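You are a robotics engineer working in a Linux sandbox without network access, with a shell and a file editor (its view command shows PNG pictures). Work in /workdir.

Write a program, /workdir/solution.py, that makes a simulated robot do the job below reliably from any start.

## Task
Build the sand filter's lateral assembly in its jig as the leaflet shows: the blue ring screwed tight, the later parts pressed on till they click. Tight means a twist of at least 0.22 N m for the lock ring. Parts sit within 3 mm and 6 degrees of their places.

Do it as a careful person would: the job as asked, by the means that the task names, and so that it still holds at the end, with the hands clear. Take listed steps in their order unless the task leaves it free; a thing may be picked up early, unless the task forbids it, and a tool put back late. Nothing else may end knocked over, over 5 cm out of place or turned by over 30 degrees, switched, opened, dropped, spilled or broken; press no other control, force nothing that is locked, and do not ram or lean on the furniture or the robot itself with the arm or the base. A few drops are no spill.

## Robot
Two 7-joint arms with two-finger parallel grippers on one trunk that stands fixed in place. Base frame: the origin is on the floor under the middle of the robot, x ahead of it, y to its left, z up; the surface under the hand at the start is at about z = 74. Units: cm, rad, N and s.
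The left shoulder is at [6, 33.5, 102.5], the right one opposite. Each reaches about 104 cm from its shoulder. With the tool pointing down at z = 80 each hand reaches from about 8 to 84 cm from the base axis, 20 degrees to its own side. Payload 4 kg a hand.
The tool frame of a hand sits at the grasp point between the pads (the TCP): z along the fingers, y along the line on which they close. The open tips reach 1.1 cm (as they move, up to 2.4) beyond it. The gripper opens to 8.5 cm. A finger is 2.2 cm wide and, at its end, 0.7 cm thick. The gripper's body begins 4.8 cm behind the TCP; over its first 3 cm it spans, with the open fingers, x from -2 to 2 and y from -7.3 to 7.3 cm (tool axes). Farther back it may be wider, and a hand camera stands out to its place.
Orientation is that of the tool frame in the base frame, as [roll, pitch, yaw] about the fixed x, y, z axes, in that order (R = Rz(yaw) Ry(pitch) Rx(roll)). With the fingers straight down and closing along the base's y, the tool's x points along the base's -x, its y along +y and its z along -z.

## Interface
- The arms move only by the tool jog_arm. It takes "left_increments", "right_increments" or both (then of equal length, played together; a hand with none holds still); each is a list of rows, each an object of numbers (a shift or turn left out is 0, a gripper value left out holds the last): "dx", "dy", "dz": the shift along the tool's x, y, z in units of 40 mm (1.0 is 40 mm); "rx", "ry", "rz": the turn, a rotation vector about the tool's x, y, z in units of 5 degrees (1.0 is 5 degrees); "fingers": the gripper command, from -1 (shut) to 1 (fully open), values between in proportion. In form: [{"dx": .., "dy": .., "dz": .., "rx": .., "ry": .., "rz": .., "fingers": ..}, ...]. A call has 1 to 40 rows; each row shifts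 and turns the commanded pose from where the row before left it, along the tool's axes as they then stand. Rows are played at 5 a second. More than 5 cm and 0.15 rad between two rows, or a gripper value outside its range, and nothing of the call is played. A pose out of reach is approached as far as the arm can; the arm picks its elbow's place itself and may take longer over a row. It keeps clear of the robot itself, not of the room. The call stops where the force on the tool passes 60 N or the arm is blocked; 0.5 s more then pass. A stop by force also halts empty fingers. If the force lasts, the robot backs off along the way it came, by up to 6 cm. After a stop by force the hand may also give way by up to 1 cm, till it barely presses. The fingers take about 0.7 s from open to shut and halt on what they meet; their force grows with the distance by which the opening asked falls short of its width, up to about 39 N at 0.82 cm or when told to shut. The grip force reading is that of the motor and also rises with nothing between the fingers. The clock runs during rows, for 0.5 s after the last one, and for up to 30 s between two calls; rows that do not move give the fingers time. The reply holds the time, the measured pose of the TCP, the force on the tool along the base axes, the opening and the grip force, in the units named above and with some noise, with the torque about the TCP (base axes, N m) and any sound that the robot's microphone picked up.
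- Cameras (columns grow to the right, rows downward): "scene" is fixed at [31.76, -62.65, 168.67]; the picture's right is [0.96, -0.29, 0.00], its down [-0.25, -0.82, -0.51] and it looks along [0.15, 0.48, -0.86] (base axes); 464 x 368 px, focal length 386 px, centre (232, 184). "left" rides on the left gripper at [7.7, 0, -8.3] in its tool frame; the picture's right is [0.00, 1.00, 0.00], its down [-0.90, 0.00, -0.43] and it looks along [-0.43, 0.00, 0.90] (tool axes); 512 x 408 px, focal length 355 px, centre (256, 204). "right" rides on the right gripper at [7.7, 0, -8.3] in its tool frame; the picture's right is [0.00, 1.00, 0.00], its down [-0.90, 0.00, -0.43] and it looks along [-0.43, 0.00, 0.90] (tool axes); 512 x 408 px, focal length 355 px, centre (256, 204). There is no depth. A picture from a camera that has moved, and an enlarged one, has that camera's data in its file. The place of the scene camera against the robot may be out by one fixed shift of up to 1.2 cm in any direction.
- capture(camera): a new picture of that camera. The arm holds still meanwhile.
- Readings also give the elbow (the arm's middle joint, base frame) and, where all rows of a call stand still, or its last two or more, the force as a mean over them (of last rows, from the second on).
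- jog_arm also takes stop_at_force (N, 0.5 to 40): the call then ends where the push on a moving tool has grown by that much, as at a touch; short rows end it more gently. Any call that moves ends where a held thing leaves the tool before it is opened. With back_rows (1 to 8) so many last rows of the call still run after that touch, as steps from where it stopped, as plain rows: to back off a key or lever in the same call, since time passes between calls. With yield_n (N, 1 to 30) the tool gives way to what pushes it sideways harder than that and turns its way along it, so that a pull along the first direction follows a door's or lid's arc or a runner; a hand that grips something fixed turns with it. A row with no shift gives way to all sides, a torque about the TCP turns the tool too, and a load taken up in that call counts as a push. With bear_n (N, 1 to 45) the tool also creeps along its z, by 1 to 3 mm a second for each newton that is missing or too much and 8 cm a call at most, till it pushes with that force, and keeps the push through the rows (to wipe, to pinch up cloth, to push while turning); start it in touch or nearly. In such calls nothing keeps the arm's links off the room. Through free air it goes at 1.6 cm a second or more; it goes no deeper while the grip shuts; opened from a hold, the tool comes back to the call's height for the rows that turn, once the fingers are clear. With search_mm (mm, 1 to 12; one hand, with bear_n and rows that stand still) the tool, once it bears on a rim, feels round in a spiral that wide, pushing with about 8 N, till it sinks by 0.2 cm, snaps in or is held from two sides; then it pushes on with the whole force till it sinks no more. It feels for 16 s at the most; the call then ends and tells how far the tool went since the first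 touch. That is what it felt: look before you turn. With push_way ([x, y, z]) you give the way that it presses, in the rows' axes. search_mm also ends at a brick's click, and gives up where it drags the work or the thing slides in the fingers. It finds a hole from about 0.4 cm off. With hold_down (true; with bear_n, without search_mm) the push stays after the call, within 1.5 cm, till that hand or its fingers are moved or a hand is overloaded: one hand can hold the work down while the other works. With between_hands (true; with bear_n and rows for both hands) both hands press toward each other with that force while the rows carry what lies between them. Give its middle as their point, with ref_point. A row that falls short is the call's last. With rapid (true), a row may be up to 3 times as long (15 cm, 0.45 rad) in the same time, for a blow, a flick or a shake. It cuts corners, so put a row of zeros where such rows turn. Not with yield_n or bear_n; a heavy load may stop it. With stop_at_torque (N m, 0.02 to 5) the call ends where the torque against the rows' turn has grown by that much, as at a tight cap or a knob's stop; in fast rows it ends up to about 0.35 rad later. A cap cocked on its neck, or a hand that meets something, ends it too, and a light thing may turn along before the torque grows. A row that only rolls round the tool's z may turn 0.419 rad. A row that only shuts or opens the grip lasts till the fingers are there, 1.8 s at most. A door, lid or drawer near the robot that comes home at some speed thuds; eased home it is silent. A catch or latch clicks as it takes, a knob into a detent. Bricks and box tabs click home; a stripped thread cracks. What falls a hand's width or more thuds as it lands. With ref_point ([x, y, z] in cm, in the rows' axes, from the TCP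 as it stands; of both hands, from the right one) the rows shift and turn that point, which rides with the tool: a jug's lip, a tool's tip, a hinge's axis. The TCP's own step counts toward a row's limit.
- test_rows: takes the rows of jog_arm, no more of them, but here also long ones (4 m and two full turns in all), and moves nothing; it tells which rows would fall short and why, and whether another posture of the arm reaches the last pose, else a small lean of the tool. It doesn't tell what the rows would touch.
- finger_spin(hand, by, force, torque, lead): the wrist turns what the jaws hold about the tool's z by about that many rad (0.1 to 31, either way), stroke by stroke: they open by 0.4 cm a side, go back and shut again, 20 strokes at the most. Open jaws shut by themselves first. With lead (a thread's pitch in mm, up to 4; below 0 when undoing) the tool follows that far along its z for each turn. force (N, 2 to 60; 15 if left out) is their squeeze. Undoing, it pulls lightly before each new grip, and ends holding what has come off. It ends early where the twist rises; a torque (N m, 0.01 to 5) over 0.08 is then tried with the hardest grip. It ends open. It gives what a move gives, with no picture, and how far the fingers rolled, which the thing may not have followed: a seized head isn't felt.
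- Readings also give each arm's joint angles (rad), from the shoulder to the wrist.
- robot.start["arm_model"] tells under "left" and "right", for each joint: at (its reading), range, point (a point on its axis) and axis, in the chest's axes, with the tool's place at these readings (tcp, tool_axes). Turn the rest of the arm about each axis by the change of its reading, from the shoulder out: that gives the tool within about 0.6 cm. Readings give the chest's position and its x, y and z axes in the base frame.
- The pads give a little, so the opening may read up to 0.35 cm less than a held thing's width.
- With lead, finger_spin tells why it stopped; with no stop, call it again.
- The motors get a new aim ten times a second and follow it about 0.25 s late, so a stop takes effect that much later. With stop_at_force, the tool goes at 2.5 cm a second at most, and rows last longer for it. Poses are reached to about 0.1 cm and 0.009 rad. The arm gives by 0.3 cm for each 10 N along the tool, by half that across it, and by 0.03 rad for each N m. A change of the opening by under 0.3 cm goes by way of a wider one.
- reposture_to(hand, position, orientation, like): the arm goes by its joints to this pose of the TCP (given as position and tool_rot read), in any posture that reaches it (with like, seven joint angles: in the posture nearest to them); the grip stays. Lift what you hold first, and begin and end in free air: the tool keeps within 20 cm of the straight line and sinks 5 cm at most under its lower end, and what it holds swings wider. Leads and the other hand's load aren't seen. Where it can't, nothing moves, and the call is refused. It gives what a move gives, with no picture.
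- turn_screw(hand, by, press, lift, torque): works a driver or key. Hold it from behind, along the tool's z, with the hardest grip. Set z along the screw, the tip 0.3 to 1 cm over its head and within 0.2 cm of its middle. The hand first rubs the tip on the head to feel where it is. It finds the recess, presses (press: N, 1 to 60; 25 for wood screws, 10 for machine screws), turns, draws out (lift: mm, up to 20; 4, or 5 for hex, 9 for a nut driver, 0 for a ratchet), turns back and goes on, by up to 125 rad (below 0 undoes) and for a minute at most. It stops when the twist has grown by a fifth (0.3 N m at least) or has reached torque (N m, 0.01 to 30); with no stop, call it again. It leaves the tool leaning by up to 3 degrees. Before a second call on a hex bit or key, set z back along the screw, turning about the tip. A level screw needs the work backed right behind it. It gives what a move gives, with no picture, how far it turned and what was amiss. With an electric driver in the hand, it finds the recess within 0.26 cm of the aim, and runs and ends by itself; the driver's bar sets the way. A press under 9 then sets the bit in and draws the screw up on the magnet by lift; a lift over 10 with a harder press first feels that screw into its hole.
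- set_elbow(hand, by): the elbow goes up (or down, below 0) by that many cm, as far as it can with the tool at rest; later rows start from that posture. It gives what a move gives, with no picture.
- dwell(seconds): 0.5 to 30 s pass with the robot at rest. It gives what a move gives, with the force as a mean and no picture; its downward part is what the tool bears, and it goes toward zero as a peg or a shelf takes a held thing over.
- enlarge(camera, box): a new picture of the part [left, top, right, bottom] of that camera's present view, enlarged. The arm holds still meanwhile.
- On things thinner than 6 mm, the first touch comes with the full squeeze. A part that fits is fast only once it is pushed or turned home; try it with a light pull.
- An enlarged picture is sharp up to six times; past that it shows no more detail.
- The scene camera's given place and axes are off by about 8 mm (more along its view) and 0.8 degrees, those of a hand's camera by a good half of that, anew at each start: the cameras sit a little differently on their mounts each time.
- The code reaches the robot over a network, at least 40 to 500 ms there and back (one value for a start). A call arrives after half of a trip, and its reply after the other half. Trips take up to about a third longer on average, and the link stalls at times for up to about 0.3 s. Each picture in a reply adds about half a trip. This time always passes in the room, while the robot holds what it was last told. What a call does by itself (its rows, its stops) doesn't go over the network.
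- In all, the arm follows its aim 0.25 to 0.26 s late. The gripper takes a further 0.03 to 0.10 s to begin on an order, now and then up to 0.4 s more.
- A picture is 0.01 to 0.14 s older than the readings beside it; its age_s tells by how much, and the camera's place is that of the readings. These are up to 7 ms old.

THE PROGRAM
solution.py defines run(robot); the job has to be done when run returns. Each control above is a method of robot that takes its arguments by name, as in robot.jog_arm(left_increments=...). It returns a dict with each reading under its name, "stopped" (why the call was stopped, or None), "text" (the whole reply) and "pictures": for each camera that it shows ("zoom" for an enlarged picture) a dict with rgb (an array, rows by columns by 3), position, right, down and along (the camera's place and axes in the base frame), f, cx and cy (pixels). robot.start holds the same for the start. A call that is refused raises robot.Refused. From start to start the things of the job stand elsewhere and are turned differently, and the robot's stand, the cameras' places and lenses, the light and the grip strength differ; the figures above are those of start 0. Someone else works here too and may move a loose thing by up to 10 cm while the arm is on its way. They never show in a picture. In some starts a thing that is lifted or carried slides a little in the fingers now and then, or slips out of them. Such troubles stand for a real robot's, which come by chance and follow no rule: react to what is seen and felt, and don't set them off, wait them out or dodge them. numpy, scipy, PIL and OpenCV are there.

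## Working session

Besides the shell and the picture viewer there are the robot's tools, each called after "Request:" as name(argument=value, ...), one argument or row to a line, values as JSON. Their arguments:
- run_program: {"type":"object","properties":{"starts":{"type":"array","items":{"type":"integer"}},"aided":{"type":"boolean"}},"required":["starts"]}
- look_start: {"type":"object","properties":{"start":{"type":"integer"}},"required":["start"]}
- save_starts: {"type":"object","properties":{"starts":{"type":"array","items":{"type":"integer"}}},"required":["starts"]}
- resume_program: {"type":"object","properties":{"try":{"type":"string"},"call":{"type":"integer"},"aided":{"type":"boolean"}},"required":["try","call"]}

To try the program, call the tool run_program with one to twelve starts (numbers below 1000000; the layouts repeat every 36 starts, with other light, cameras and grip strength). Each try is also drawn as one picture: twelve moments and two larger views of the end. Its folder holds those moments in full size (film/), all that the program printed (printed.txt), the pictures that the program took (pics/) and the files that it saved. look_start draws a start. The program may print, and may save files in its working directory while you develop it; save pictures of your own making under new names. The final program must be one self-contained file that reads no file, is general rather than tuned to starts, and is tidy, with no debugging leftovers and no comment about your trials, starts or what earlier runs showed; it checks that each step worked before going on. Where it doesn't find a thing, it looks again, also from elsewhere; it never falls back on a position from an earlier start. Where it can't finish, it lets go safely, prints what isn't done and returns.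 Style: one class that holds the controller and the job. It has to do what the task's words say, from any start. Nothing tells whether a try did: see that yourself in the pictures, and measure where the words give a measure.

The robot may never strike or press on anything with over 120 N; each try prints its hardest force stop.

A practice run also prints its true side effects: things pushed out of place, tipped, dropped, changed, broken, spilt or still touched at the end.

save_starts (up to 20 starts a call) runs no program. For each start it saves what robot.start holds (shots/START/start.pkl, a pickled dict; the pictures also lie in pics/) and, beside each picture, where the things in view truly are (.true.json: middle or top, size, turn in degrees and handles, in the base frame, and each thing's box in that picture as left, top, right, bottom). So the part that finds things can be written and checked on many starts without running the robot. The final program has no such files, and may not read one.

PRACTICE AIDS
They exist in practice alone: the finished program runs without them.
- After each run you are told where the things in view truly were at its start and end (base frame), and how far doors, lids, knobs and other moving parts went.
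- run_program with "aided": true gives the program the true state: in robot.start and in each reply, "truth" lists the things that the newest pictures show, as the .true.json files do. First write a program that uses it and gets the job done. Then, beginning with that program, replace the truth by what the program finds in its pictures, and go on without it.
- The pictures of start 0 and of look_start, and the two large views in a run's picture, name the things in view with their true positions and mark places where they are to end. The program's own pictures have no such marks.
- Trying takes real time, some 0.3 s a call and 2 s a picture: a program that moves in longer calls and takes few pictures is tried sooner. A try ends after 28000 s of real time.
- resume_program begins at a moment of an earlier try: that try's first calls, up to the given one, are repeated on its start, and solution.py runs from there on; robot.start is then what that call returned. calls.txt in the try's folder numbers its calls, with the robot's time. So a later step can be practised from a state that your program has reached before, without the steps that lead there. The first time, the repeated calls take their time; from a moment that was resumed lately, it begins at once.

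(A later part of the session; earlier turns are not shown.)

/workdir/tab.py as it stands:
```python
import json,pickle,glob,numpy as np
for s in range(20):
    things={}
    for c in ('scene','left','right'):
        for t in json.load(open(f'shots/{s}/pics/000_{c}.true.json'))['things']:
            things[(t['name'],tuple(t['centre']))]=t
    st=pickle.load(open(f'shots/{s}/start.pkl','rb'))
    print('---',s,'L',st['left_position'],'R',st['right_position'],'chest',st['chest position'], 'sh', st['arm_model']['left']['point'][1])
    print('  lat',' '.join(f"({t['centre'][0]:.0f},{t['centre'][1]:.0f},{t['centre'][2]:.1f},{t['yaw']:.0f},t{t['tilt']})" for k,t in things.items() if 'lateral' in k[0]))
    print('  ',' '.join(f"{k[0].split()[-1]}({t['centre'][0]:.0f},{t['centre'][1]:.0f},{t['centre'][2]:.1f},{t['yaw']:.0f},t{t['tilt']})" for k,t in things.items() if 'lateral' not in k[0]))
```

```bash
cd /workdir && cat src/c_vision.py src/d_terrain.py
```

```text
# ---------------------------------------------------------------- pictures

def camera_pose(picture):
    axes = np.column_stack([picture[name] for name in ('right', 'down', 'along')])
    return pose_of(picture['position'], Rotation.from_matrix(axes).as_matrix())


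def make_view(picture, mount, tint, tool, opening):
    """A hand camera's picture with all that measuring in it takes; mount corrects the camera's pose."""
    rgb = np.asarray(picture['rgb'])
    return Record(rgb=rgb, soft=8 * np.log(cv2.GaussianBlur(rgb.astype(np.float32), (0, 0), 0.8) + 40),
                  masks=colour_masks(rgb, tint), camera=camera_pose(picture) @ mount, focal=picture['f'],
                  centre=np.array([picture['cx'], picture['cy']]) - 0.5, tool=tool, opening=opening)


def project(view, points):
    seen = (points - view.camera[:3, 3]) @ view.camera[:3, :3]
    return view.centre + view.focal * seen[..., :2] / np.maximum(seen[..., 2:], 0.5)


def at_height(view, pixels, height):
    """Where the rays through these pixels meet a level plane."""
    flat = (np.asarray(pixels, float) - view.centre) / view.focal
    rays = np.concatenate([flat, np.ones_like(flat[..., :1])], axis=-1) @ view.camera[:3, :3].T
    return view.camera[:3, 3] + rays * (height - view.camera[2, 3]) / rays[..., 2:]


def sample(image, pixels, outside=0.0):
    return map_coordinates(image, [pixels[..., 1], pixels[..., 0]], float, order=1, cval=outside)


def disc(radius):
    return cv2.getStructuringElement(cv2.MORPH_ELLIPSE, (2 * radius + 1,) * 2)


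def pixels_per_cm(view, point):
    return view.focal / max((point - view.camera[:3, 3]) @ view.camera[:3, 2], 3.0)


def tints(rgb):
    """Red and blue against green as logarithms, and the brightness, for each pixel."""
    soft = cv2.GaussianBlur(rgb.astype(np.float32), (0, 0), 0.7) + 4
    return np.log(soft[..., 0] / soft[..., 1]), np.log(soft[..., 2] / soft[..., 1]), soft.mean(axis=2)


def table_tint(pictures):
    """The commonest beige in these pictures of one camera: the white balance for it."""
    red, blue, light = (np.concatenate([x.ravel() for x in band]) for band in zip(*map(tints, pictures)))
    beige = (abs(red - 0.07) < 0.13) & (abs(blue + 0.15) < 0.11) & (light > 60) & (light < 225)
    tint = np.array([0.07, -0.15])
    for radius in (1.0, 0.08, 0.04, 0.03):
        near = beige & (np.hypot(red - tint[0], blue - tint[1]) < radius)
        if near.any():
            tint = np.array([np.median(red[near]), np.median(blue[near])])
    return tint


def colour_masks(rgb, tint):
    """Sorts the pixels by colour, judged against the table's tint and brightness."""
    red, blue, light = tints(rgb)
    red, blue = red - tint[0], blue - tint[1]
    table = (abs(red + 0.4 * blue) < 0.055) & (abs(blue) < 0.07)
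    green = (red < -0.3) & (blue > 0.03) & (blue < 0.33)
    known = np.concatenate([light[table], light[green] / 0.7])
    light = light / np.median(known if known.size > 2000 else light)
    lit = light > 0.14
    masks = {'green': green & lit,
             'wood': (red > 0.04) & (red < 0.3) & (blue < -0.05) & (blue > -0.36) & lit,
             'white': (abs(red + 0.07) < 0.085) & (blue > 0.07) & (blue < 0.24) & (light > 0.85),
             'grey': (red < -0.07) & (red > -0.27) & (blue > 0.17) & (blue < 0.38) & (light > 0.55) & (light < 1.3),
             'blue': (red < -0.25) & (blue > 0.42) & lit,
             'red': (red > 0.38) & (abs(blue - 0.06) < 0.2) & lit,
             'orange': (red > 0.3) & (blue < -0.16) & lit,
             'yellow': (abs(red) < 0.22) & (blue < -0.3) & lit,
             'black': (light < 0.43) | (light < 0.68) & (blue > 0.08) & (red > -0.3),
             'table': table & (light > 0.6) & (light < 1.3)}
    mint = (red < -0.15) & (red > -0.32) & (blue > 0.02) & (blue < 0.16)
    masks['ground'] = table & (light < 1.35) | green | mint | masks['black'] | masks['wood']
    return {name: mask.astype(np.uint8) for name, mask in masks.items()}


def visible(view, points):
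    """Which points lie inside the picture and not behind the camera's own fingers."""
    pixels = project(view, points)
    inside = np.all((pixels > 3) & (pixels < np.array(view.rgb.shape[1::-1]) - 4), axis=-1)
    to_tool = inverse(view.tool)
    eye = carry(to_tool, view.camera[:3, 3])
    rays = carry(to_tool, points) - eye
    cuts = (hand_boxes(view.opening)[:8, :, None] - eye) / np.where(rays == 0, 1e-9, rays)
    enter, leave = cuts.min(axis=1).max(axis=-1), cuts.max(axis=1).min(axis=-1)
    return inside & ~np.any((enter < leave) & (enter > 0) & (enter < 0.97), axis=0)


def hulls(kind, pose, view):
    """For each piece of a part, the corners of its outline in the picture and on the part."""
    found = []
    for body in kind.pieces:
        pixels = project(view, carry(pose, body.points))
        order = cv2.convexHull(pixels.astype(np.float32), returnPoints=False).ravel()
        found.append((pixels[order], body.points[order], body.colour))
    return found


def silhouette(view, polygons):
    mask = np.zeros(view.rgb.shape[:2], np.uint8)
    for polygon in polygons:
        cv2.fillPoly(mask, [np.round(polygon * 16).astype(np.int32)], 1, shift=4)
    return mask


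def edges(kind, pose, view, spacing=4.0):
    """Points along the edges that a part shows: (on the part, normal in the picture, colour inside)."""
    loops = hulls(kind, pose, view)
    covered = silhouette(view, [pixels for pixels, _, _ in loops])
    for rim in kind.rims:
        points = carry(pose, rim)
        if unit(view.camera[:3, 3] - points[0]) @ unit(np.cross(points[1] - points[0], points[2] - points[1])) > 0.2:
            loops.append((project(view, points), rim, None))
    found = []
    for pixels, corners, colour in loops:
        steps = np.roll(pixels, -1, axis=0) - pixels
        lengths = np.linalg.norm(steps, axis=1) + 1e-9
        points, sides = resample(corners, lengths, np.clip(lengths.sum() / 24, 1.0, spacing))
        normals = (steps[:, ::-1] * [1, -1] / lengths[:, None])[sides]
        keep = visible(view, carry(pose, points))
        if colour:
            keep &= sample(covered, project(view, carry(pose, points)) + 2.0 * normals) == 0
        if keep.any():
            found.append((points[keep], normals[keep], colour))
    return found


def edge_offsets(view, pixels, normals, colour, reach):
    """How far along its normal the likeliest edge lies from each pixel, and whether there is one."""
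    step = max(0.5, reach / 16)
    offsets = np.arange(-round(reach / step) - 4, round(reach / step) + 5) * step
    spots = (pixels[:, None] + offsets[None, :, None] * normals[:, None]).astype(np.float32)
    profile = cv2.remap(view.soft, spots[..., 0], spots[..., 1], cv2.INTER_LINEAR, borderMode=cv2.BORDER_REPLICATE)
    slope = np.linalg.norm(profile[:, 5:-3] - profile[:, 3:-5], axis=2)
    merit = np.sqrt(slope) * np.exp(-0.6 * (offsets[4:-4] / reach) ** 2)
    if colour:
        mask = sample(view.masks[colour], spots)
        merit *= 0.3 + np.maximum(mask[:, :-8] + mask[:, 1:-7] - mask[:, 8:] - mask[:, 7:-1], 0) / 2
    peak = (slope[:, 1:-1] >= slope[:, :-2]) & (slope[:, 1:-1] > slope[:, 2:])
    rows, best = np.arange(len(pixels)), np.argmax(merit[:, 1:-1] * peak, axis=1) + 1
    before, top, after = (slope[rows, best + k] for k in (-1, 0, 1))
    fine = np.clip(0.5 * (before - after) / np.minimum(before - 2 * top + after, -1e-6), -0.5, 0.5)
    return offsets[best + 4] + fine * step, peak[rows, best - 1] & (top > 0.22)


def edge_equations(kind, pose, view, reach):
    """A row for each edge point found, and the count of those sought.

    A row holds the point's offset in cm, then its derivatives by the part's motion, by the
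    camera's motion and by the blur that makes an outline seem to swell or shrink.
    """
    scale = pixels_per_cm(view, pose[:3, 3])
    axes, equations, sought = view.camera[:3, :3], [np.zeros((0, 14))], 0
    for points, normals, colour in edges(kind, pose, view):
        points = carry(pose, points)
        offsets, found = edge_offsets(view, project(view, points), normals, colour, max(reach * scale, 2.0))
        seen = (points - view.camera[:3, 3]) @ axes
        slant = -np.sum(normals * seen[:, :2], axis=1) / seen[:, 2]
        slope = np.column_stack([normals, slant]) * view.focal / seen[:, 2:]
        in_base = slope @ axes.T
        rows = np.column_stack([offsets, in_base, np.cross(points - pose[:3, 3], in_base),
                                -slope, np.cross(slope, seen), np.full(len(points), bool(colour))])
        equations.append(rows[found] / scale)
        sought += len(points)
    return np.vstack(equations), sought


def fit(kind, pose, views, spread, reaches, frame=np.eye(3), lens=0.0):
    """Moves a part's pose until its edges lie on those in the views.

    spread is the doubt about the given pose: three shifts and three turns in the axes of frame.
    With lens > 0 the camera's mounting is fitted too, and the views are corrected in place.
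    """
    doubt = np.concatenate([spread, np.repeat([0.5, 0.01], 3) * lens, [0.5]]) + 1e-6
    basis = np.eye(13)
    basis[:3, :3] = basis[3:6, 3:6] = frame
    total = np.zeros(13)
    for reach in reaches:
        blocks = [edge_equations(kind, pose, view, reach)[0] for view in views]
        counts = [len(rows) for rows in blocks]
        noise = np.repeat([max(reach / 4, 0.5 / pixels_per_cm(view, pose[:3, 3])) for view in views], counts)
        weight = np.repeat([min(1, 25 / (count + 1)) for count in counts], counts) / noise ** 2
        offsets, slopes = np.vstack(blocks)[:, 0], np.vstack(blocks)[:, 1:] @ basis
        change = np.zeros(13)
        for slack in (4, 2, 1.5, 1.5, 1.5):
            trust = weight / (1 + ((offsets - slopes @ change) / (slack * noise)) ** 2) ** 2
            change = np.linalg.solve(slopes.T * trust @ slopes + np.diag(doubt ** -2.0),
                                     slopes.T @ (trust * offsets) - total / doubt ** 2)
        total[:12] += change[:12]
        pose = pose_of(pose[:3, 3] + frame @ change[:3], turn(frame @ change[3:6]) @ pose[:3, :3])
        for view in views if lens else ():
            view.camera = view.camera @ pose_of(change[6:9], turn(change[9:12]))
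    return pose


def support(kind, pose, views):
    """The share of a part's edges that the views show where the pose puts them."""
    hits = sought = 0
    for view in views:
        rows, count = edge_equations(kind, pose, view, 0.1)
        hits += np.sum(abs(rows[:, 0]) < max(0.05, 0.8 / pixels_per_cm(view, pose[:3, 3])))
        sought += count
    return hits / max(sought, 30)


def track(kind, guesses, views, spread, frame=np.eye(3)):
    """The best of a narrow and a wide fit from each guess in turn, until one is convincing, and its support."""
    best, most = guesses[0], 0
    for guess in guesses:
        for reaches in ((0.2, 0.15, 0.1, 0.08), (0.8, 0.5, 0.3, 0.2, 0.12, 0.08)):
            pose = fit(kind, guess, views, spread, reaches, frame)
            share = support(kind, pose, views)
            if share > most + 0.02:
                best, most = pose, share
        if most > 0.75:
            break
    return best, most


# ---------------------------------------------------------------- obstacles

CELL, MAP_CORNER, MAP_SHAPE = 0.25, np.array([5.0, -85.0]), (440, 680)
BOARD_HEIGHT, TALLEST = 1.0, 28
TOUCHING = 10           # the cost of a pose in which the hand touches something


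def map_index(points):
    index = np.clip(np.round((points[..., :2] - MAP_CORNER) / CELL).astype(int), 0, np.array(MAP_SHAPE) - 1)
    return index[..., 0], index[..., 1]


def footprint(points):
    corners = cv2.convexHull(((points[:, :2] - MAP_CORNER)[:, ::-1] / CELL).astype(np.float32))
    return cv2.fillConvexPoly(np.zeros(MAP_SHAPE, np.uint8), np.round(corners * 16).astype(np.int32), 1, shift=4)


def stamp(heights, points):
    """Raises the map to the highest of the points, all over their hull."""
    np.maximum(heights, np.float32(points[:, 2].max()), out=heights, where=footprint(points) > 0)


def jig_bodies(hub):
    """The corners of the jig's disc and cradles and of the hub's posts, spigot and tube."""
    cradle = np.array(list(product((12.8, 13.8), (-2.0, 2.0), (-1.6,))))
    bodies = [circle(JIG_HEIGHT - HUB_HEIGHT, JIG_RADIUS), np.vstack(HUB.rims[4:]), HUB.rims[2], HUB.rims[0]]
    return [carry(hub, body) for body in bodies + [cradle @ slot.T for slot in SLOTS]]


def strange_things(view, hub, parts):
    """The pixels that show neither table, boards and floor nor the jig, a known part or the fingers."""
    bodies = [np.vstack(jig_bodies(hub))] + [carry(part.pose, part.kind.points) for part in parts]
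    bodies += [carry(view.tool, np.array(list(product(*box.T)))) for box in hand_boxes(view.opening)[:6]]
    ahead = [body for body in bodies if np.all((body - view.camera[:3, 3]) @ view.camera[:3, 2] > 1)]
    known = silhouette(view, [cv2.convexHull(project(view, body).astype(np.float32)) for body in ahead])
    strange = cv2.morphologyEx(1 - (view.masks['ground'] | cv2.dilate(known, disc(2))), cv2.MORPH_OPEN, disc(2))
    strange = cv2.morphologyEx(strange, cv2.MORPH_CLOSE, disc(6))
    return cv2.drawContours(strange, cv2.findContours(strange, cv2.RETR_EXTERNAL, cv2.CHAIN_APPROX_SIMPLE)[0], -1, 1, -1)


def share_shown(views, masks, points):
    """In what share of the views that show a point it lies on their mask; nan where none shows it."""
    shown = np.array([visible(view, points) for view in views])
    hits = np.array([sample(mask, project(view, points)) for view, mask in zip(views, masks)])
    return np.sum(hits * shown, axis=0) / np.where(shown.any(axis=0), shown.sum(axis=0), np.nan)


def map_table(views, hub, parts):
    """Maps of the heights of all but the parts, and of where the table is bare.

    A strange thing counts as solid from the table up to where some view looks past it.
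    """
    table = hub[2, 3] - HUB_HEIGHT
    index = np.indices(MAP_SHAPE)[:, ::2, ::2]
    spots = np.column_stack([index.reshape(2, -1).T * CELL + MAP_CORNER, np.full(index[0].size, table)])
    strange = [strange_things(view, hub, parts) for view in views]
    wood, bare = (share_shown(views, [view.masks[name] for view in views], spots) > 0.45 for name in ('wood', 'table'))
    rises, solid = np.zeros(len(spots)), share_shown(views, strange, spots) > 0.9
    for rise in range(1, TALLEST):
        rises[solid] = rise
        solid[solid] = ~(share_shown(views, strange, spots[solid] + UP * rise) < 0.9)
    wood, bare, rises = (cv2.resize(image.reshape(index[0].shape).astype(np.float32), MAP_SHAPE[::-1],
                                    interpolation=cv2.INTER_NEAREST) for image in (wood, bare, rises))
    wood = cv2.morphologyEx(wood, cv2.MORPH_OPEN, disc(2))
    heights = np.maximum(cv2.morphologyEx(rises, cv2.MORPH_OPEN, disc(1)), wood * BOARD_HEIGHT) + np.float32(table)
    for body in jig_bodies(hub):
        stamp(heights, body)
    return heights, cv2.morphologyEx(bare, cv2.MORPH_CLOSE, disc(2)) > 0


def with_parts(heights, parts):
    """The map with these parts on it, also widened by several margins."""
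    heights = heights.copy()
    for part in parts:
        for body in part.kind.pieces:
            stamp(heights, carry(part.pose, body.points))
    return Record(exact=heights, close=cv2.dilate(heights, disc(2)), wide=cv2.dilate(heights, disc(9)))


def sinking(heights, poses, points):
    """For each pose, how deep each of the points that ride on it lies in the map."""
    moved = points @ poses[:, :3, :3].transpose(0, 2, 1) + poses[:, None, :3, 3]
    return heights[map_index(moved)] - moved[..., 2]


def crowding(ground, poses, width):
    """For each pose of a hand about a part of that width: 0 with room to spare, over TOUCHING if it has none."""
    boxes = hand_boxes(width + FINGER_PLAY)
    fingers = np.vstack([box_points(boxes[:4], 0.75), box_points(hand_boxes(width)[:2], 1.2)])
    body = box_points(boxes[4:], 1.6)
    touch = np.hstack([sinking(ground.exact, poses, fingers) + 0.15, sinking(ground.close, poses, body) + 0.3])
    touch = np.clip(touch, 0, 1).sum(axis=1)
    near_fingers = np.clip(sinking(ground.close, poses, fingers).max(axis=1) + 0.3, 0, 1)
    near_body = np.clip(sinking(ground.wide, poses, body).max(axis=1) + 1, 0, 2)
    return TOUCHING * (touch > 0) + 3 * np.sqrt(touch) + 1.5 * near_fingers + 2 * near_body
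```

```bash
cd /workdir && cat src/d_search.py; cat dev_log.py dev_rec.py; cat t10.py; python3 tab.py
```

```text
# ---------------------------------------------------------------- finding things

FAINT, LIKELY, CERTAIN = 0.2, 0.55, 0.85        # grades of likeness
WORK_RADIUS, FARTHEST = 68, 98                  # parts are sought so far from the hub and so far ahead


def find_jig(views, table):
    """The middle of the green disc, or None."""
    x, y = np.meshgrid(np.arange(10, 110, 0.5), np.arange(-70, 70, 0.5), indexing='ij')
    spots = np.column_stack([x.ravel(), y.ravel(), np.full(x.size, table + JIG_HEIGHT)])
    green, seen = np.zeros(x.size), np.zeros(x.size)
    for view in views:
        shown = visible(view, spots)
        green += shown * sample(view.masks['green'], project(view, spots))
        seen += shown
    radius = np.hypot(*np.mgrid[-40:41, -40:41]) / 2
    pattern = ((radius > 7) & (radius < JIG_RADIUS)) * 1.0 - ((radius > JIG_RADIUS) & (radius < JIG_RADIUS + 3))
    match = cv2.filter2D((green / np.maximum(seen, 1)).reshape(x.shape), -1, pattern / np.sum(pattern > 0))
    return spots[match.argmax()] if match.max() > 0.5 else None


def match_hub(view, pose):
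    """How well the hub's lit top faces match the picture, and the pixel of its middle where they do."""
    size = 12 / pixels_per_cm(view, pose[:3, 3])
    picture = cv2.resize(view.rgb[..., 0], None, fx=size, fy=size, interpolation=cv2.INTER_AREA)
    middle = project(view, pose[:3, 3])
    faces = np.zeros((161, 161), np.uint8)
    cv2.fillPoly(faces, [np.round(16 * ((project(view, carry(pose, rim)) - middle) * size + 80)).astype(np.int32)
                         for rim in HUB.rims], 255, cv2.LINE_AA, 4)
    picture, faces = (cv2.GaussianBlur(image.astype(np.float32), (0, 0), 1) for image in (picture, faces))
    _, score, _, corner = cv2.minMaxLoc(cv2.matchTemplate(picture, faces, cv2.TM_CCOEFF_NORMED))
    return score, (np.array(corner) + 80.5) / size - 0.5


def calibrate(views, guess):
    """Fits the hub and the camera's mounting to views of the hub from several sides.

    Returns the hub's pose, the correction of the camera's pose and the share of edges found.
    """
    turned = [guess @ spun(angle) for angle in np.radians(np.arange(0, 45, 5))]
    hub = max(turned, key=lambda pose: sum(match_hub(view, pose)[0] for view in views))
    pixels = [match_hub(view, hub)[1] for view in views]
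    cameras = [view.camera for view in views]

    def misfit(change):
        for view, camera in zip(views, cameras):
            view.camera = camera @ pose_of(change[3:6], turn(change[6:]))
        errors = [(project(view, hub[:3, 3] + change[:3]) - pixel) / pixels_per_cm(view, hub[:3, 3])
                  for view, pixel in zip(views, pixels)]
        return np.concatenate([np.ravel(errors) / 0.06, change / np.repeat([3, 0.5, 0.01], 3)])

    change = least_squares(misfit, np.zeros(9), loss='soft_l1').x
    misfit(change)
    hub = fit(HUB, shifted(hub, change[:3]), views, np.array([0.5, 0.5, 0.5, 0.002, 0.002, 0.1]),
                     reaches=(0.3, 0.3, 0.2, 0.2, 0.12, 0.08, 0.08), lens=1.0)
    turned = [hub @ spun(k * np.pi / 4) for k in range(8)]
    hub = max(turned, key=lambda pose: support(Record(pieces=[], rims=HUB.rims[2:4]), pose, views))
    return hub, inverse(cameras[0]) @ views[0].camera, support(HUB, hub, views)


def rests(kind, table):
    """Poses in which a part can rest on the table; the two ways round of a lying one count as one."""
    poses = []
    if kind is not LATERAL:
        poses += [pose_of(UP * (table + kind.half_length), turn(UP * spin))
                  for spin in (np.radians([0, 15, 30]) if kind is COVER else [0])]
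    if kind.half_length > 0.8 * kind.radius:
        count = int(np.clip(6 * kind.half_length, 6, 36))
        poses += [pose_of(UP * (table + kind.radius), turn(swing(UP, level(np.pi * k / count)))) for k in range(count)]
    return poses


def variants(kind, pose):
    """The poses in which a part has much the same outline as in this one."""
    if kind is COVER:
        return [pose @ spun(k * np.pi / 4) for k in range(8)]
    poses = [pose, pose @ FLIP] if pose[2, 2] < 0.7 or kind in (CUP, STANDPIPE) else [pose]
    if kind is TUBE:
        poses = [other @ pose_of(UP * slide) for other in poses for slide in (0, -1, 1)]
    return poses


def outline_pattern(kind, pose, view, size):
    """Weights about the part's middle: for its colour just inside its outline, against it just outside."""
    middle = project(view, pose[:3, 3])
    loops = [(pixels - middle) * size for pixels, _, _ in hulls(kind, pose, view)]
    half = np.ceil(abs(np.vstack(loops)).max(axis=0)).astype(int) + 4
    body = np.zeros(2 * half[::-1] + 1, np.uint8)
    for loop in loops:
        cv2.fillPoly(body, [np.round((loop + half) * 16).astype(np.int32)], 1, shift=4)
    inner, outer = body - cv2.erode(body, disc(3)), cv2.dilate(body, disc(3)) - body
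    return (inner / inner.sum() - outer / outer.sum()).astype(np.float32)


def outline_map(kind, view, poses):
    """For each pixel, how well the part's outline fits with its middle there, and in which of the poses."""
    size = 6 * (view.camera[2, 3] - poses[0][2, 3]) / view.focal
    mask = cv2.resize(view.masks[kind.colour].astype(np.float32), None, fx=size, fy=size, interpolation=cv2.INTER_AREA)
    best, which = np.zeros_like(mask), np.zeros(mask.shape, int)
    _, _, blobs, middles = cv2.connectedComponentsWithStats(cv2.dilate((mask > 0.4).astype(np.uint8), disc(2)))
    for (left, top, width, height, area), middle in zip(blobs[1:], middles[1:]):
        if area < 36 * kind.radius * kind.half_length + 30:
            continue
        window = np.s_[max(top - 3, 0):top + height + 3, max(left - 3, 0):left + width + 3]
        for number, pose in enumerate(poses):
            there = pose_of(at_height(view, (middle + 0.5) / size - 0.5, pose[2, 3]), pose[:3, :3])
            if 8 < gap(there, view.camera) < 3 * (view.camera[2, 3] - pose[2, 3]):
                score = cv2.filter2D(mask[window], -1, outline_pattern(kind, there, view, size),
                                     borderType=cv2.BORDER_CONSTANT)
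                which[window][score > best[window]] = number
                best[window] = np.maximum(best[window], score)
    full = view.rgb.shape[1::-1]
    return cv2.resize(best, full), cv2.resize(which.astype(np.uint8), full, interpolation=cv2.INTER_NEAREST)


def sightings(kind, views, table):
    """Rough poses, the likeliest first, where several views agree on the part's outline."""
    poses = rests(kind, table)
    maps = [outline_map(kind, view, poses) for view in views]
    loose = [cv2.dilate(score, disc(2)) for score, _ in maps]
    found = []
    for view, (score, which) in zip(views, maps):
        for row, column in np.argwhere((score > 0.3) & (score == cv2.dilate(score, disc(5)))):
            rest, rises = poses[which[row, column]], np.arange(0, 9, 0.3)
            ray = np.array([at_height(view, (column, row), rest[2, 3] + rise) for rise in rises])
            shown = np.array([visible(other, ray) for other in views])
            votes = np.array([sample(image, project(other, ray)) for other, image in zip(views, loose)])
            merit = (votes * shown).sum(axis=0) / (shown.sum(axis=0) + 0.3) - 0.02 * rises
            found.append((merit.max() + 0.2 * score[row, column], pose_of(ray[merit.argmax()], rest[:3, :3])))
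    kept = []
    for merit, pose in sorted(found, key=lambda entry: -entry[0]):
        if merit > 0.3 and all(gap(pose, other) > 1.2 or abs(pose[:3, 2] @ other[:3, 2]) < 0.9 for other in kept):
            kept.append(pose)
    return kept


def likeness(kind, pose, views):
    """From 0 to 1: how far the views show the part's edges and colours where the pose puts them."""
    tinted = []
    for colour in {body.colour for body in kind.pieces}:
        shares = []
        for view in views:
            for points, normals, _ in (edge for edge in edges(kind, pose, view) if edge[2] == colour):
                pixels = project(view, carry(pose, points))
                step = normals * max(0.25 * pixels_per_cm(view, pose[:3, 3]), 2)
                shares.append(sample(view.masks[colour], pixels - step) - sample(view.masks[colour], pixels + step))
        share = np.mean(np.concatenate(shares)) if shares else 0.0
        tinted.append(min(share / 0.6, 1) if colour == kind.colour else 0.75 + 0.25 * np.clip(share / 0.3, 0, 1))
    return support(kind, pose, views) * np.prod(tinted)


def refine(kind, pose, views, tilt=None):
    """The pose near a rough one, either way round, that suits the views best, and its likeness."""
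    tilt = tilt or (0.15 if pose[2, 2] < 0.7 else 0.02)
    spread = np.array([1, 1, 0.7, tilt, tilt, 0.2])
    pose = fit(kind, pose, views, spread, (0.9, 0.6, 0.4, 0.25))
    tried = [fit(kind, other, views, spread / 2, (0.3, 0.15, 0.1)) for other in variants(kind, pose)]
    return max(((other, likeness(kind, other, views)) for other in tried), key=lambda entry: entry[1])


def refine_any_way(kind, pose, views):
    """Like refine, but a stubby part that doesn't match is tried in every attitude."""
    found = [refine(kind, pose, views)]
    if found[0][1] < 0.75 and kind.half_length < 2 * kind.radius:
        for number in range(24):
            height = 1 - number / 12
            axis = np.sqrt(1 - height ** 2) * level(2.4 * number) + height * UP
            found.append(refine(kind, pose_of(pose[:3, 3], turn(swing(UP, axis))), views, 0.3))
    return max(found, key=lambda entry: entry[1])


def spine(part):
    length = max(part.kind.half_length - part.kind.radius, 0)
    return carry(part.pose, np.outer(np.linspace(-length, length, 15), UP))


def motion(kind, before, after):
    """How far the farthest-moved point of a part goes from one pose to another."""
    return np.linalg.norm(carry(after, kind.points) - carry(before, kind.points), axis=1).max()


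def separation(part, other):
    """Roughly the free space between two parts; below zero they overlap."""
    return np.linalg.norm(spine(part)[:, None] - spine(other), axis=2).min() - part.kind.radius - other.kind.radius


def showing(views, pose):
    return [view for view in views if visible(view, pose[None, :3, 3])[0]]


def distinct(part, others):
    return all(separation(part, other) > -1.2 for other in others if other.kind.colour == part.kind.colour)


def detect(kind, views, hub, known):
    """What might be parts of that kind about the hub, besides the known parts; the likeliest first."""
    found = []
    rough = [pose for pose in sightings(kind, views, hub[2, 3] - HUB_HEIGHT)
             if gap(pose, hub) < WORK_RADIUS and pose[0, 3] < FARTHEST]
    for pose in rough[:6 + 3 * len(kind.seats)]:
        part, seen = Record(kind=kind, pose=pose, shunned=[]), showing(views, pose)
        if seen and distinct(part, known + [other for other in found if other.score > CERTAIN]):
            part.pose, part.score = refine(kind, pose, seen)
            found.append(part)
    return sorted((part for part in found if part.score > FAINT), key=lambda part: -part.score)


import traceback as _tb
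_KEY={'lateral':'slotted','hub cover':'cover','lock ring':'lock ring','air bleed tube':'bleed tube','bleed screen':'screen','standpipe':'standpipe','diffuser cup':'cup','sand shield':'shield'}
_S=Record(score=[],a=None,f=None,truth=None)
_lk=likeness
def likeness(k,p,v):
    s=_lk(k,p,v); _S.score.append(s); return s
_tr=track
def track(*a,**k):
    r=_tr(*a,**k); _S.score.append(r[1]); return r
def _say(*x):
    print(f"[{_S.rec.n:3d} {_S.a.reply['clock']:4.0f}]",*x,file=_S.f,flush=True)
def _f(v): return '('+','.join(f'{x:.2f}' for x in v)+')'
def _err(kind,pose):
    T=[t for t in _S.truth or [] if _KEY[kind.name] in t['name'] and 'board' not in t['name']]
    if not T: return ''
    return ' err'+_f(min((pose[:3,3]-t['centre'] for t in T),key=np.linalg.norm))
def _tilt(T): return round(np.degrees(angle_between(T[:3,2],-UP)))
def _wrap(name,pre=None,post=None):
    fn=getattr(Assembler,name)
    def w(self,*a,**k):
        c=pre(self,*a,**k) if pre else None
        _S.score=[]; r=fn(self,*a,**k)
        if post: post(self,r,c,*a,**k)
        return r
    setattr(Assembler,name,w)
def _sc(): return ' lk '+' '.join(f'{s:.2f}' for s in sorted(_S.score)[::-1][:3])
_wrap('take',lambda s,m:_say('TAKE',m.part.kind.name,m.hand,_f(m.part.pose[:3,3]),f'cost {m.cost:.1f} tilt {_tilt(m.part.pose@m.grip)}/{_tilt(m.put)} ->',_f(m.target[:3,3])),lambda s,r,c,m:_say('  took',r,'w',s.width(m.hand)))
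_wrap('put',None,lambda s,r,c,m:_say('  PUT',r))
_wrap('observe',None,lambda s,r,c,h,p:_say('  obs',None if r is None else round(r,2),_f(p.pose[:3,3]),_sc(),_err(p.kind,p.pose)))
_wrap('measure_hold',None,lambda s,r,c,h:_say('  hold',round(r,2),_f(s.held.hold[:3,3]),_f(s.held.hold[:3,2]),_sc(),_err(s.held.kind,s.tool(h)@s.held.hold)))
_wrap('lower',None,lambda s,r,c,h,g,f:_say('  lower',r,_f(s.tool(h)[:3,3]-g[:3,3])))
_wrap('sits',None,lambda s,r,c,p,seat:_say('  sits',r,_f(p.pose[:3,3]-(s.hub@seat)[:3,3]),round(np.degrees(angle_between(p.pose[:3,2],(s.hub@seat)[:3,2])),1)))
_wrap('inspect',None,lambda s,r,c,p:_say('  inspect',p.kind.name,r,f'was {p.score:.2f}',_f(p.pose[:3,3]),_f(p.pose[:3,2]),_sc(),_err(p.kind,p.pose)))
_wrap('find_again',lambda s,p:_say('  FIND_AGAIN',p.kind.name,_f(p.pose[:3,3])))
_wrap('survey',lambda s:_say('SURVEY'))
_wrap('untangle',lambda s,h:_say('  UNTANGLE',s.reply[h+'_joint angles'],s.reply['text'][-330:-80].replace('\n',' | ')))
_wrap('put_away',lambda s,h:_say('  PUT_AWAY'))
_wrap('take_stock',None,lambda s,r,c,v:_say('  stock',' '.join(f"{p.kind.name.split()[-1][:4]}({p.pose[0,3]:.0f},{p.pose[1,3]:.0f},{p.pose[2,3]:.1f})" for p in s.loose)))
_wrap('calibrate_hand',None,lambda s,r,c,h,j,e:_say('cal',h,r,*((_f(s.hub_seen_by[h][:3,3]),round(np.degrees(bearing(s.hub_seen_by[h][:3,0])),2),_f(s.mount[h][:3,3])) if r else ())))
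_wrap('tighten',None,lambda s,r,c,p:_say('TIGHTEN',r))
_wrap('travel',None,lambda s,r,c,h,g,o=None:r or _say('  TRAVEL SHORT',_f(s.tool(h)[:3,3]),_f(g[:3,3]),s.reply[h+'_joint angles']))
def run(robot):
    _S.f=open('dev.txt','w'); _S.rec=rec=_Rec(robot); put=rec.put
    def tap(name,kw,r,full=False):
        put(name,kw,r,full)
        if r.get('truth'): _S.truth=r['truth']
        t=r.get('text','')
        if name in('finger_spin',) or r.get('stopped') or 'heard' in t or 'search_mm' in kw:
            keep=[l.strip() for l in t.split('\n') if not l.startswith(('left_','right_','chest','clock','truth')) and l.strip()]
            _say('    ~',name,'search' if 'search_mm' in kw else '',' | '.join(keep)[:260])
    rec.put=tap
    _S.a=a=Assembler(rec)
    try: a.run()
    except Exception: _say(_tb.format_exc()); print(_tb.format_exc()[-600:])
    _pk.dump(dict(mount=a.mount,hub=a.hub_seen_by),open('cal.pkl','wb'))
    print('clock',a.reply['clock'],'calls',rec.n)
import pickle as _pk, time as _time
class _Rec:
    def __init__(s, robot):
        s.robot=robot; s.start=robot.start; s.Refused=robot.Refused; s.n=0
        s.f=open('log.pkl','wb'); s.put('start',{},robot.start,True)
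    def put(s,name,kw,r,full=False):
        r=dict(r)
        if not full and r.get('pictures'): r['pictures']={k:{a:b for a,b in p.items() if a!='rgb'} for k,p in r['pictures'].items()}
        _pk.dump((s.n,name,kw,r),s.f); s.f.flush()
    def __getattr__(s,name):
        fn=getattr(s.robot,name)
        def call(**kw):
            try: r=fn(**kw)
            except s.Refused as e:
                print('REFUSED',name,str(e)[:200]); s.put('refused',kw,{'text':str(e)}); raise
            s.n+=1; s.put(name,kw,r); return r
        return call
from dv import *
C=pickle.load(open('cals.pkl','rb')); K={k.name:k for k in KINDS}
for run in sys.argv[1:]:
    d,L=load(run); V=[v for v in allviews(run,C[run]['mount']) if not v.zoom]
    a=Assembler(Record(start=L[0][3])); a.hub_seen_by=C[run]['hub']; a.hub=a.hub_seen_by['left']; a.table=a.hub[2,3]-HUB_HEIGHT
    a.loose=[Record(kind=K[n],pose=p,shunned=[],score=1) for n,p in pickle.load(open(f'v/parts_{run}.pkl','rb')) if gap(p,a.hub)<65]
    a.heights,a.bare=map_table(V,a.hub,a.loose); print(run); t0=time.time(); out=[]
    def take(move): return True
    def put(move):
        p=move.part; fitting=any(move.target is s for s in p.kind.seats); T=p.pose@move.grip
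        tl=lambda T:round(np.degrees(angle_between(T[:3,2],-UP)))
        out.append(f"{p.kind.name.split()[-1][:5]}{'' if fitting else '>>'+str((a.hub@move.target)[:2,3].round())}({p.pose[0,3]:.0f},{p.pose[1,3]:.0f}){move.hand[0]} c{move.cost:.1f} t{tl(T)}/{tl(move.put)}")
        p.pose=move.put@inverse(move.grip)
        if fitting: p.seat=move.target; a.loose=[o for o in a.loose if o is not p]; a.seated.append(p)
        return True
    a.take,a.put=take,put
    for kind in KINDS:
        for _ in range(12):
            if not a.open_seats(kind) or not any(p.kind is kind for p in a.loose): break
            a.advance(kind)
    print('  ',' | '.join(out),round(time.time()-t0))
--- 0 L [43.04, 16.15, 106.49] R [43.23, -15.68, 106.55] chest [-0.0, 0.01, 102.48] sh [6.02, 33.54, 0.0]
  lat (37,36,75.2,98,t1) (30,-6,75.2,-83,t144) (35,11,75.2,176,t1) (50,35,75.2,-164,t1) (36,-31,76.1,-90,t1) (36,-21,75.2,171,t1) (69,-16,75.2,-115,t1) (39,-44,75.2,-109,t1)
   cover(64,21,74.9,-49,t0) ring(68,-3,74.8,-27,t0) standpipe(50,-26,84.4,6,t0) tube(64,-28,82.0,-58,t0) screen(46,-42,75.3,30,t0) cup(56,-44,76.5,174,t0) shield(69,40,75.4,-133,t0) hub(50,-6,78.5,-90,t0)
--- 1 L [47.17, 27.01, 104.98] R [52.2, -15.0, 102.08] chest [-0.0, -0.0, 102.48] sh [5.77, 33.49, 0.0]
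  lat (37,4,75.2,-77,t1) (41,29,76.1,-3,t1) (40,19,75.2,-155,t1) (65,46,75.2,-80,t1) (46,-34,75.2,-139,t1) (42,-13,75.8,31,t13) (72,-8,75.2,-29,t1) (56,-21,76.1,-90,t1) (48,-21,74.6,-90,t0) (48,30,74.6,-90,t0)
   cover(69,29,74.9,-51,t0) ring(51,44,74.8,137,t0) standpipe(67,-33,83.5,92,t0) tube(69,-18,82.0,-93,t0) cup(59,-35,76.5,-13,t0) shield(41,45,75.4,-53,t0)
--- 2 L [41.96, 18.76, 110.78] R [44.39, -11.92, 106.63] chest [0.01, -0.0, 102.49] sh [5.95, 33.53, 0.0]
  lat (52,38,75.2,33,t1) (50,20,76.1,95,t1) (42,12,75.2,109,t1) (77,32,75.2,103,t1) (47,-46,75.2,-8,t1) (57,-26,76.1,177,t1) (77,-13,75.2,32,t1) (54,-45,75.3,-43,t36)
   cover(74,18,74.9,-80,t0) ring(67,32,74.8,-82,t0) standpipe(60,-16,84.7,-90,t0) tube(74,-30,82.0,-101,t0) screen(66,-50,75.3,17,t0) cup(74,-48,76.5,-45,t0) shield(67,41,75.4,55,t0) hub(60,-6,78.5,-90,t0)
--- 3 L [48.26, 40.04, 109.27] R [37.5, -3.06, 108.55] chest [-0.0, -0.01, 102.46] sh [6.29, 33.45, 0.0]
  lat (34,35,76.1,94,t1) (42,31,76.2,91,t1) (41,56,75.2,179,t1) (48,36,76.1,94,t1) (37,-3,75.2,147,t1) (43,-34,75.2,-86,t1) (31,-15,75.2,-84,t1) (58,-16,75.2,-71,t144) (41,35,74.6,-86,t0)
   cover(64,38,74.9,-108,t0) ring(64,53,74.8,-147,t0) standpipe(58,-34,83.5,101,t0) tube(64,-9,82.0,-92,t0) screen(35,-26,75.3,-110,t0) cup(50,-31,76.5,162,t0) shield(52,52,75.4,-67,t0)
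--- 4 L [49.42, 22.61, 106.37] R [44.69, -10.85, 104.58] chest [-0.0, 0.01, 102.48] sh [5.94, 33.53, 0.0]
  lat (28,32,76.1,55,t1) (35,27,76.1,96,t1) (36,18,75.2,-4,t126) (45,25,76.1,-79,t2) (29,-15,75.6,92,t9) (61,-14,75.2,13,t1) (66,-32,75.2,-74,t1) (47,-24,76.1,-85,t1)
   cover(59,26,74.9,-48,t0) ring(53,41,74.8,-34,t0) standpipe(55,2,84.7,-32,t0) tube(56,-24,82.0,-85,t0) screen(46,-36,75.3,-96,t0) cup(36,-39,76.5,-165,t0) shield(43,46,75.4,125,t0) hub(44,-0,78.5,-90,t0)
--- 5 L [45.06, 30.41, 106.1] R [44.96, -9.73, 103.32] chest [0.02, 0.01, 102.47] sh [5.61, 33.37, 0.0]
  lat (32,14,75.2,-77,t1) (40,23,76.1,-89,t1) (45,24,76.1,89,t1) (50,24,76.1,89,t1) (55,-24,75.2,72,t1) (40,-28,76.1,-79,t1) (44,-27,76.1,-79,t1) (42,-42,75.2,-157,t1)
   cover(62,24,74.9,-50,t0) ring(54,48,74.8,-44,t0) standpipe(34,-11,83.5,67,t0) tube(63,-20,82.0,-79,t0) screen(64,-13,75.3,3,t0) cup(82,-32,76.5,-54,t0) shield(44,39,75.4,14,t0) hub(50,-0,78.5,-90,t0)
--- 6 L [49.02, 23.46, 100.57] R [44.24, -12.61, 105.91] chest [-0.0, -0.01, 102.48] sh [5.74, 33.47, 0.0]
  lat (41,25,76.1,90,t1) (50,17,75.2,-1,t1) (69,14,75.2,133,t1) (40,36,75.2,169,t1) (36,-18,75.2,86,t1) (37,10,75.2,75,t1) (48,-40,75.2,-88,t1) (71,-14,75.2,78,t144) (48,25,74.6,-90,t0)
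   cover(68,30,74.9,-169,t0) ring(44,44,74.8,15,t0) standpipe(75,-33,83.5,29,t0) tube(64,-29,82.0,-86,t0) screen(39,-40,75.3,-23,t0) cup(54,-39,76.5,94,t0) shield(59,46,75.4,131,t0)
--- 7 L [42.43, 17.73, 109.29] R [41.14, -20.52, 108.51] chest [-0.01, -0.01, 102.49] sh [5.96, 33.54, 0.0]
  lat (36,20,76.1,90,t1) (41,20,76.1,90,t1) (32,7,75.2,-83,t1) (46,39,75.2,64,t1) (36,-31,76.1,-30,t1) (34,-19,75.2,112,t1) (46,-45,75.2,-8,t1) (71,-27,75.2,87,t1) (44,20,74.6,-90,t0)
   cover(66,22,74.9,-57,t0) ring(67,38,74.8,173,t0) standpipe(61,-23,83.5,107,t0) tube(62,-28,82.0,-97,t0) screen(32,-43,75.3,135,t0) cup(61,-46,76.5,15,t0) shield(37,34,75.4,-92,t0)
--- 8 L [46.83, 43.63, 105.05] R [45.48, -6.76, 102.27] chest [-0.01, -0.01, 102.48] sh [6.09, 33.53, 0.0]
  lat (32,26,75.8,71,t7) (63,56,75.2,14,t1) (44,35,76.1,90,t1) (49,34,76.1,-88,t1) (44,-12,76.1,-89,t1) (32,-23,75.2,94,t1) (49,-17,76.1,-90,t1) (54,-17,76.1,-90,t1) (47,-17,74.6,-90,t0)
   cover(61,36,74.9,19,t0) ring(36,53,74.8,64,t0) standpipe(62,-7,78.0,172,t83) tube(71,-12,82.0,-111,t0) screen(62,-9,75.3,126,t0) cup(56,-29,76.5,0,t0) shield(46,52,75.4,21,t0)
--- 9 L [45.06, 30.42, 103.67] R [53.63, -8.61, 102.0] chest [-0.01, -0.01, 102.49] sh [5.61, 33.37, 0.0]
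  lat (36,18,75.2,70,t1) (40,33,76.1,84,t1) (45,33,76.1,84,t1) (57,34,75.7,32,t112) (36,-25,76.1,93,t1) (65,-35,75.2,92,t1) (38,-13,75.2,-5,t1) (61,-21,75.2,-93,t1)
   cover(62,23,74.9,-118,t0) ring(71,44,74.8,-135,t0) standpipe(68,2,83.5,-139,t0) tube(72,-15,82.0,-124,t0) screen(69,-33,75.3,8,t0) cup(38,-35,76.5,95,t0) shield(40,48,75.4,-114,t0) hub(50,4,78.5,-90,t0)
--- 10 L [49.74, 38.2, 100.45] R [45.52, -6.49, 102.96] chest [0.01, 0.01, 102.49] sh [6.22, 33.49, 0.0]
  lat (39,19,75.6,-125,t7) (57,53,75.2,156,t1) (51,30,76.1,90,t1) (56,43,75.2,171,t1) (38,-5,75.2,-80,t1) (40,-36,75.2,69,t1) (67,-15,75.2,-3,t1) (53,-42,75.2,140,t1) (48,30,74.6,-90,t0)
   cover(67,24,74.9,-85,t0) ring(69,43,74.8,170,t0) standpipe(85,-38,75.6,44,t90) tube(71,-22,82.0,-92,t0) screen(51,-12,75.3,-78,t0) cup(63,-33,76.5,97,t0) shield(41,49,75.4,54,t0)
--- 11 L [50.52, 20.02, 101.71] R [49.8, -21.67, 101.21] chest [-0.01, -0.01, 102.47] sh [5.93, 33.53, 0.0]
  lat (45,26,75.9,102,t9) (42,10,75.2,-79,t54) (55,18,76.1,88,t1) (60,18,76.1,88,t1) (45,-22,75.2,167,t1) (51,-31,76.1,-90,t1) (56,-31,76.1,-90,t1) (50,-44,75.2,-90,t1) (53,18,74.6,-92,t0) (54,-31,74.6,-90,t0)
   cover(75,16,74.9,86,t0) ring(63,31,74.8,-69,t0) standpipe(79,-26,83.5,-49,t0) tube(74,-23,82.0,-110,t0) cup(81,-43,76.5,-115,t0) shield(52,44,75.4,-99,t0)
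--- 12 L [50.3, 20.56, 100.24] R [43.64, -14.46, 110.68] chest [0.02, 0.02, 102.48] sh [5.85, 33.52, 0.0]
  lat (41,17,75.2,24,t1) (71,26,75.2,-164,t1) (51,30,76.1,90,t1) (70,16,75.2,-15,t1) (39,-32,75.8,-117,t7) (75,-1,75.2,105,t1) (68,-36,75.2,-117,t1) (65,-10,75.2,31,t1) (48,30,74.6,-90,t0)
   cover(69,50,74.9,140,t0) ring(50,48,74.8,8,t0) standpipe(77,-24,83.5,-166,t0) tube(68,-18,82.0,-90,t0) screen(79,-30,75.3,-58,t0) cup(53,-39,76.5,-93,t0) shield(73,35,75.4,-40,t0)
--- 13 L [43.74, 14.15, 108.39] R [48.72, -24.12, 105.07] chest [-0.01, -0.01, 102.48] sh [6.05, 33.53, 0.0]
  lat (46,11,75.2,9,t1) (36,5,75.2,-87,t1) (37,19,75.2,-88,t1) (71,-1,75.2,-70,t1) (43,-32,76.1,-90,t1) (46,-46,75.2,-177,t1) (41,-18,75.2,-61,t1) (52,-32,76.1,154,t1) (50,-32,74.6,-90,t0)
   cover(69,16,74.9,-8,t0) ring(69,36,74.8,-146,t0) standpipe(75,-42,83.5,5,t0) tube(71,-31,82.0,-88,t0) screen(60,-42,75.3,-88,t0) cup(68,-48,76.5,-173,t0) shield(49,34,75.4,96,t0)
--- 14 L [54.97, 31.86, 100.27] R [49.43, -22.6, 102.88] chest [-0.01, 0.0, 102.49] sh [5.77, 33.48, 0.0]
  lat (40,8,75.2,-153,t1) (46,20,76.1,90,t1) (51,20,76.1,90,t1) (43,34,75.2,76,t1) (42,-18,75.2,143,t1) (38,-50,75.2,160,t54) (61,-22,75.2,8,t1) (56,-31,76.1,-90,t1) (48,20,74.6,-90,t0)
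   cover(68,23,74.9,-41,t0) ring(69,43,74.8,128,t0) standpipe(55,-47,75.7,0,t89) tube(79,-23,82.0,-72,t0) screen(75,-37,75.3,-133,t0) cup(63,-43,76.5,68,t0) shield(59,40,75.4,20,t0)
--- 15 L [45.17, 30.28, 106.01] R [37.53, -2.42, 103.59] chest [-0.0, 0.0, 102.47] sh [5.62, 33.38, 0.0]
  lat (38,38,76.0,76,t9) (41,17,75.2,39,t1) (50,31,76.1,-3,t1) (62,53,75.2,-151,t1) (37,-24,75.2,-93,t1) (49,-21,76.1,-109,t1) (38,-3,75.2,94,t1) (58,-24,76.1,-109,t1) (47,31,74.6,-89,t0)
   cover(71,23,74.9,73,t0) ring(81,42,74.8,138,t0) standpipe(76,-12,75.8,34,t89) tube(71,-16,82.0,-114,t0) screen(80,-29,75.3,-150,t0) cup(52,-36,76.5,-27,t0) shield(49,44,75.4,-179,t0)
--- 16 L [42.54, 17.39, 106.6] R [51.45, -17.54, 101.33] chest [-0.02, -0.01, 102.48] sh [6.02, 33.54, 0.0]
  lat (51,27,76.1,92,t1) (48,8,75.2,-110,t1) (60,16,75.2,-172,t144) (86,38,75.2,9,t1) (52,-14,75.2,132,t1) (46,-27,75.2,85,t1) (60,-40,75.2,160,t1) (66,-26,76.1,-90,t1) (58,-26,74.6,-90,t0)
   cover(78,25,74.9,-53,t0) ring(50,44,74.8,35,t0) standpipe(86,-34,83.5,-127,t0) tube(81,-16,82.0,-96,t0) screen(70,-40,75.3,-75,t0) cup(78,-34,76.5,-11,t0) shield(61,44,75.4,176,t0)
--- 17 L [46.93, 41.58, 106.75] R [37.63, -0.76, 106.26] chest [-0.02, -0.01, 102.48] sh [6.31, 33.44, 0.0]
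  lat (37,36,76.1,92,t1) (42,36,76.1,92,t1) (31,23,75.2,96,t1) (51,36,76.1,92,t1) (30,-19,75.2,88,t162) (42,-17,76.1,-91,t1) (65,-3,75.2,37,t1) (56,-18,75.2,103,t144) (44,36,74.6,-88,t0)
   cover(65,28,74.9,16,t0) ring(69,42,74.8,171,t0) standpipe(69,10,83.5,8,t0) tube(62,-14,82.0,-90,t0) screen(70,-17,75.3,-81,t0) cup(45,-28,76.5,-177,t0) shield(45,50,75.4,-92,t0)
--- 18 L [49.84, 38.05, 107.85] R [45.75, -4.52, 100.24] chest [0.01, 0.01, 102.49] sh [6.25, 33.48, 0.0]
  lat (34,39,76.1,81,t1) (39,38,76.1,81,t1) (38,25,75.2,3,t1) (73,50,75.2,116,t1) (37,-38,75.2,45,t54) (40,-32,75.2,160,t54) (56,-8,75.2,2,t1) (31,9,75.2,84,t1)
   cover(62,34,74.9,-50,t0) ring(61,48,74.8,-70,t0) standpipe(70,-19,83.5,109,t0) tube(62,-14,82.0,-90,t0) screen(72,-30,75.3,35,t0) cup(55,-32,76.5,-86,t0) shield(44,57,75.4,-29,t0) hub(50,10,78.5,-90,t0)
--- 19 L [47.25, 26.82, 105.24] R [50.62, -19.78, 103.65] chest [-0.02, -0.0, 102.48] sh [5.92, 33.53, 0.0]
  lat (31,9,75.2,-141,t1) (46,39,75.2,-73,t1) (40,21,76.1,90,t1) (45,21,76.1,90,t1) (32,-30,76.1,-85,t1) (37,-42,75.2,24,t1) (61,-17,75.2,95,t1) (36,-49,75.2,13,t1)
   cover(58,19,74.9,-56,t0) ring(63,35,74.8,-93,t0) standpipe(67,-38,83.5,151,t0) tube(57,-28,82.0,-91,t0) screen(27,-18,75.3,165,t0) cup(56,-44,76.5,162,t0) shield(38,40,75.4,-158,t0) hub(44,-6,78.5,-90,t0)
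```

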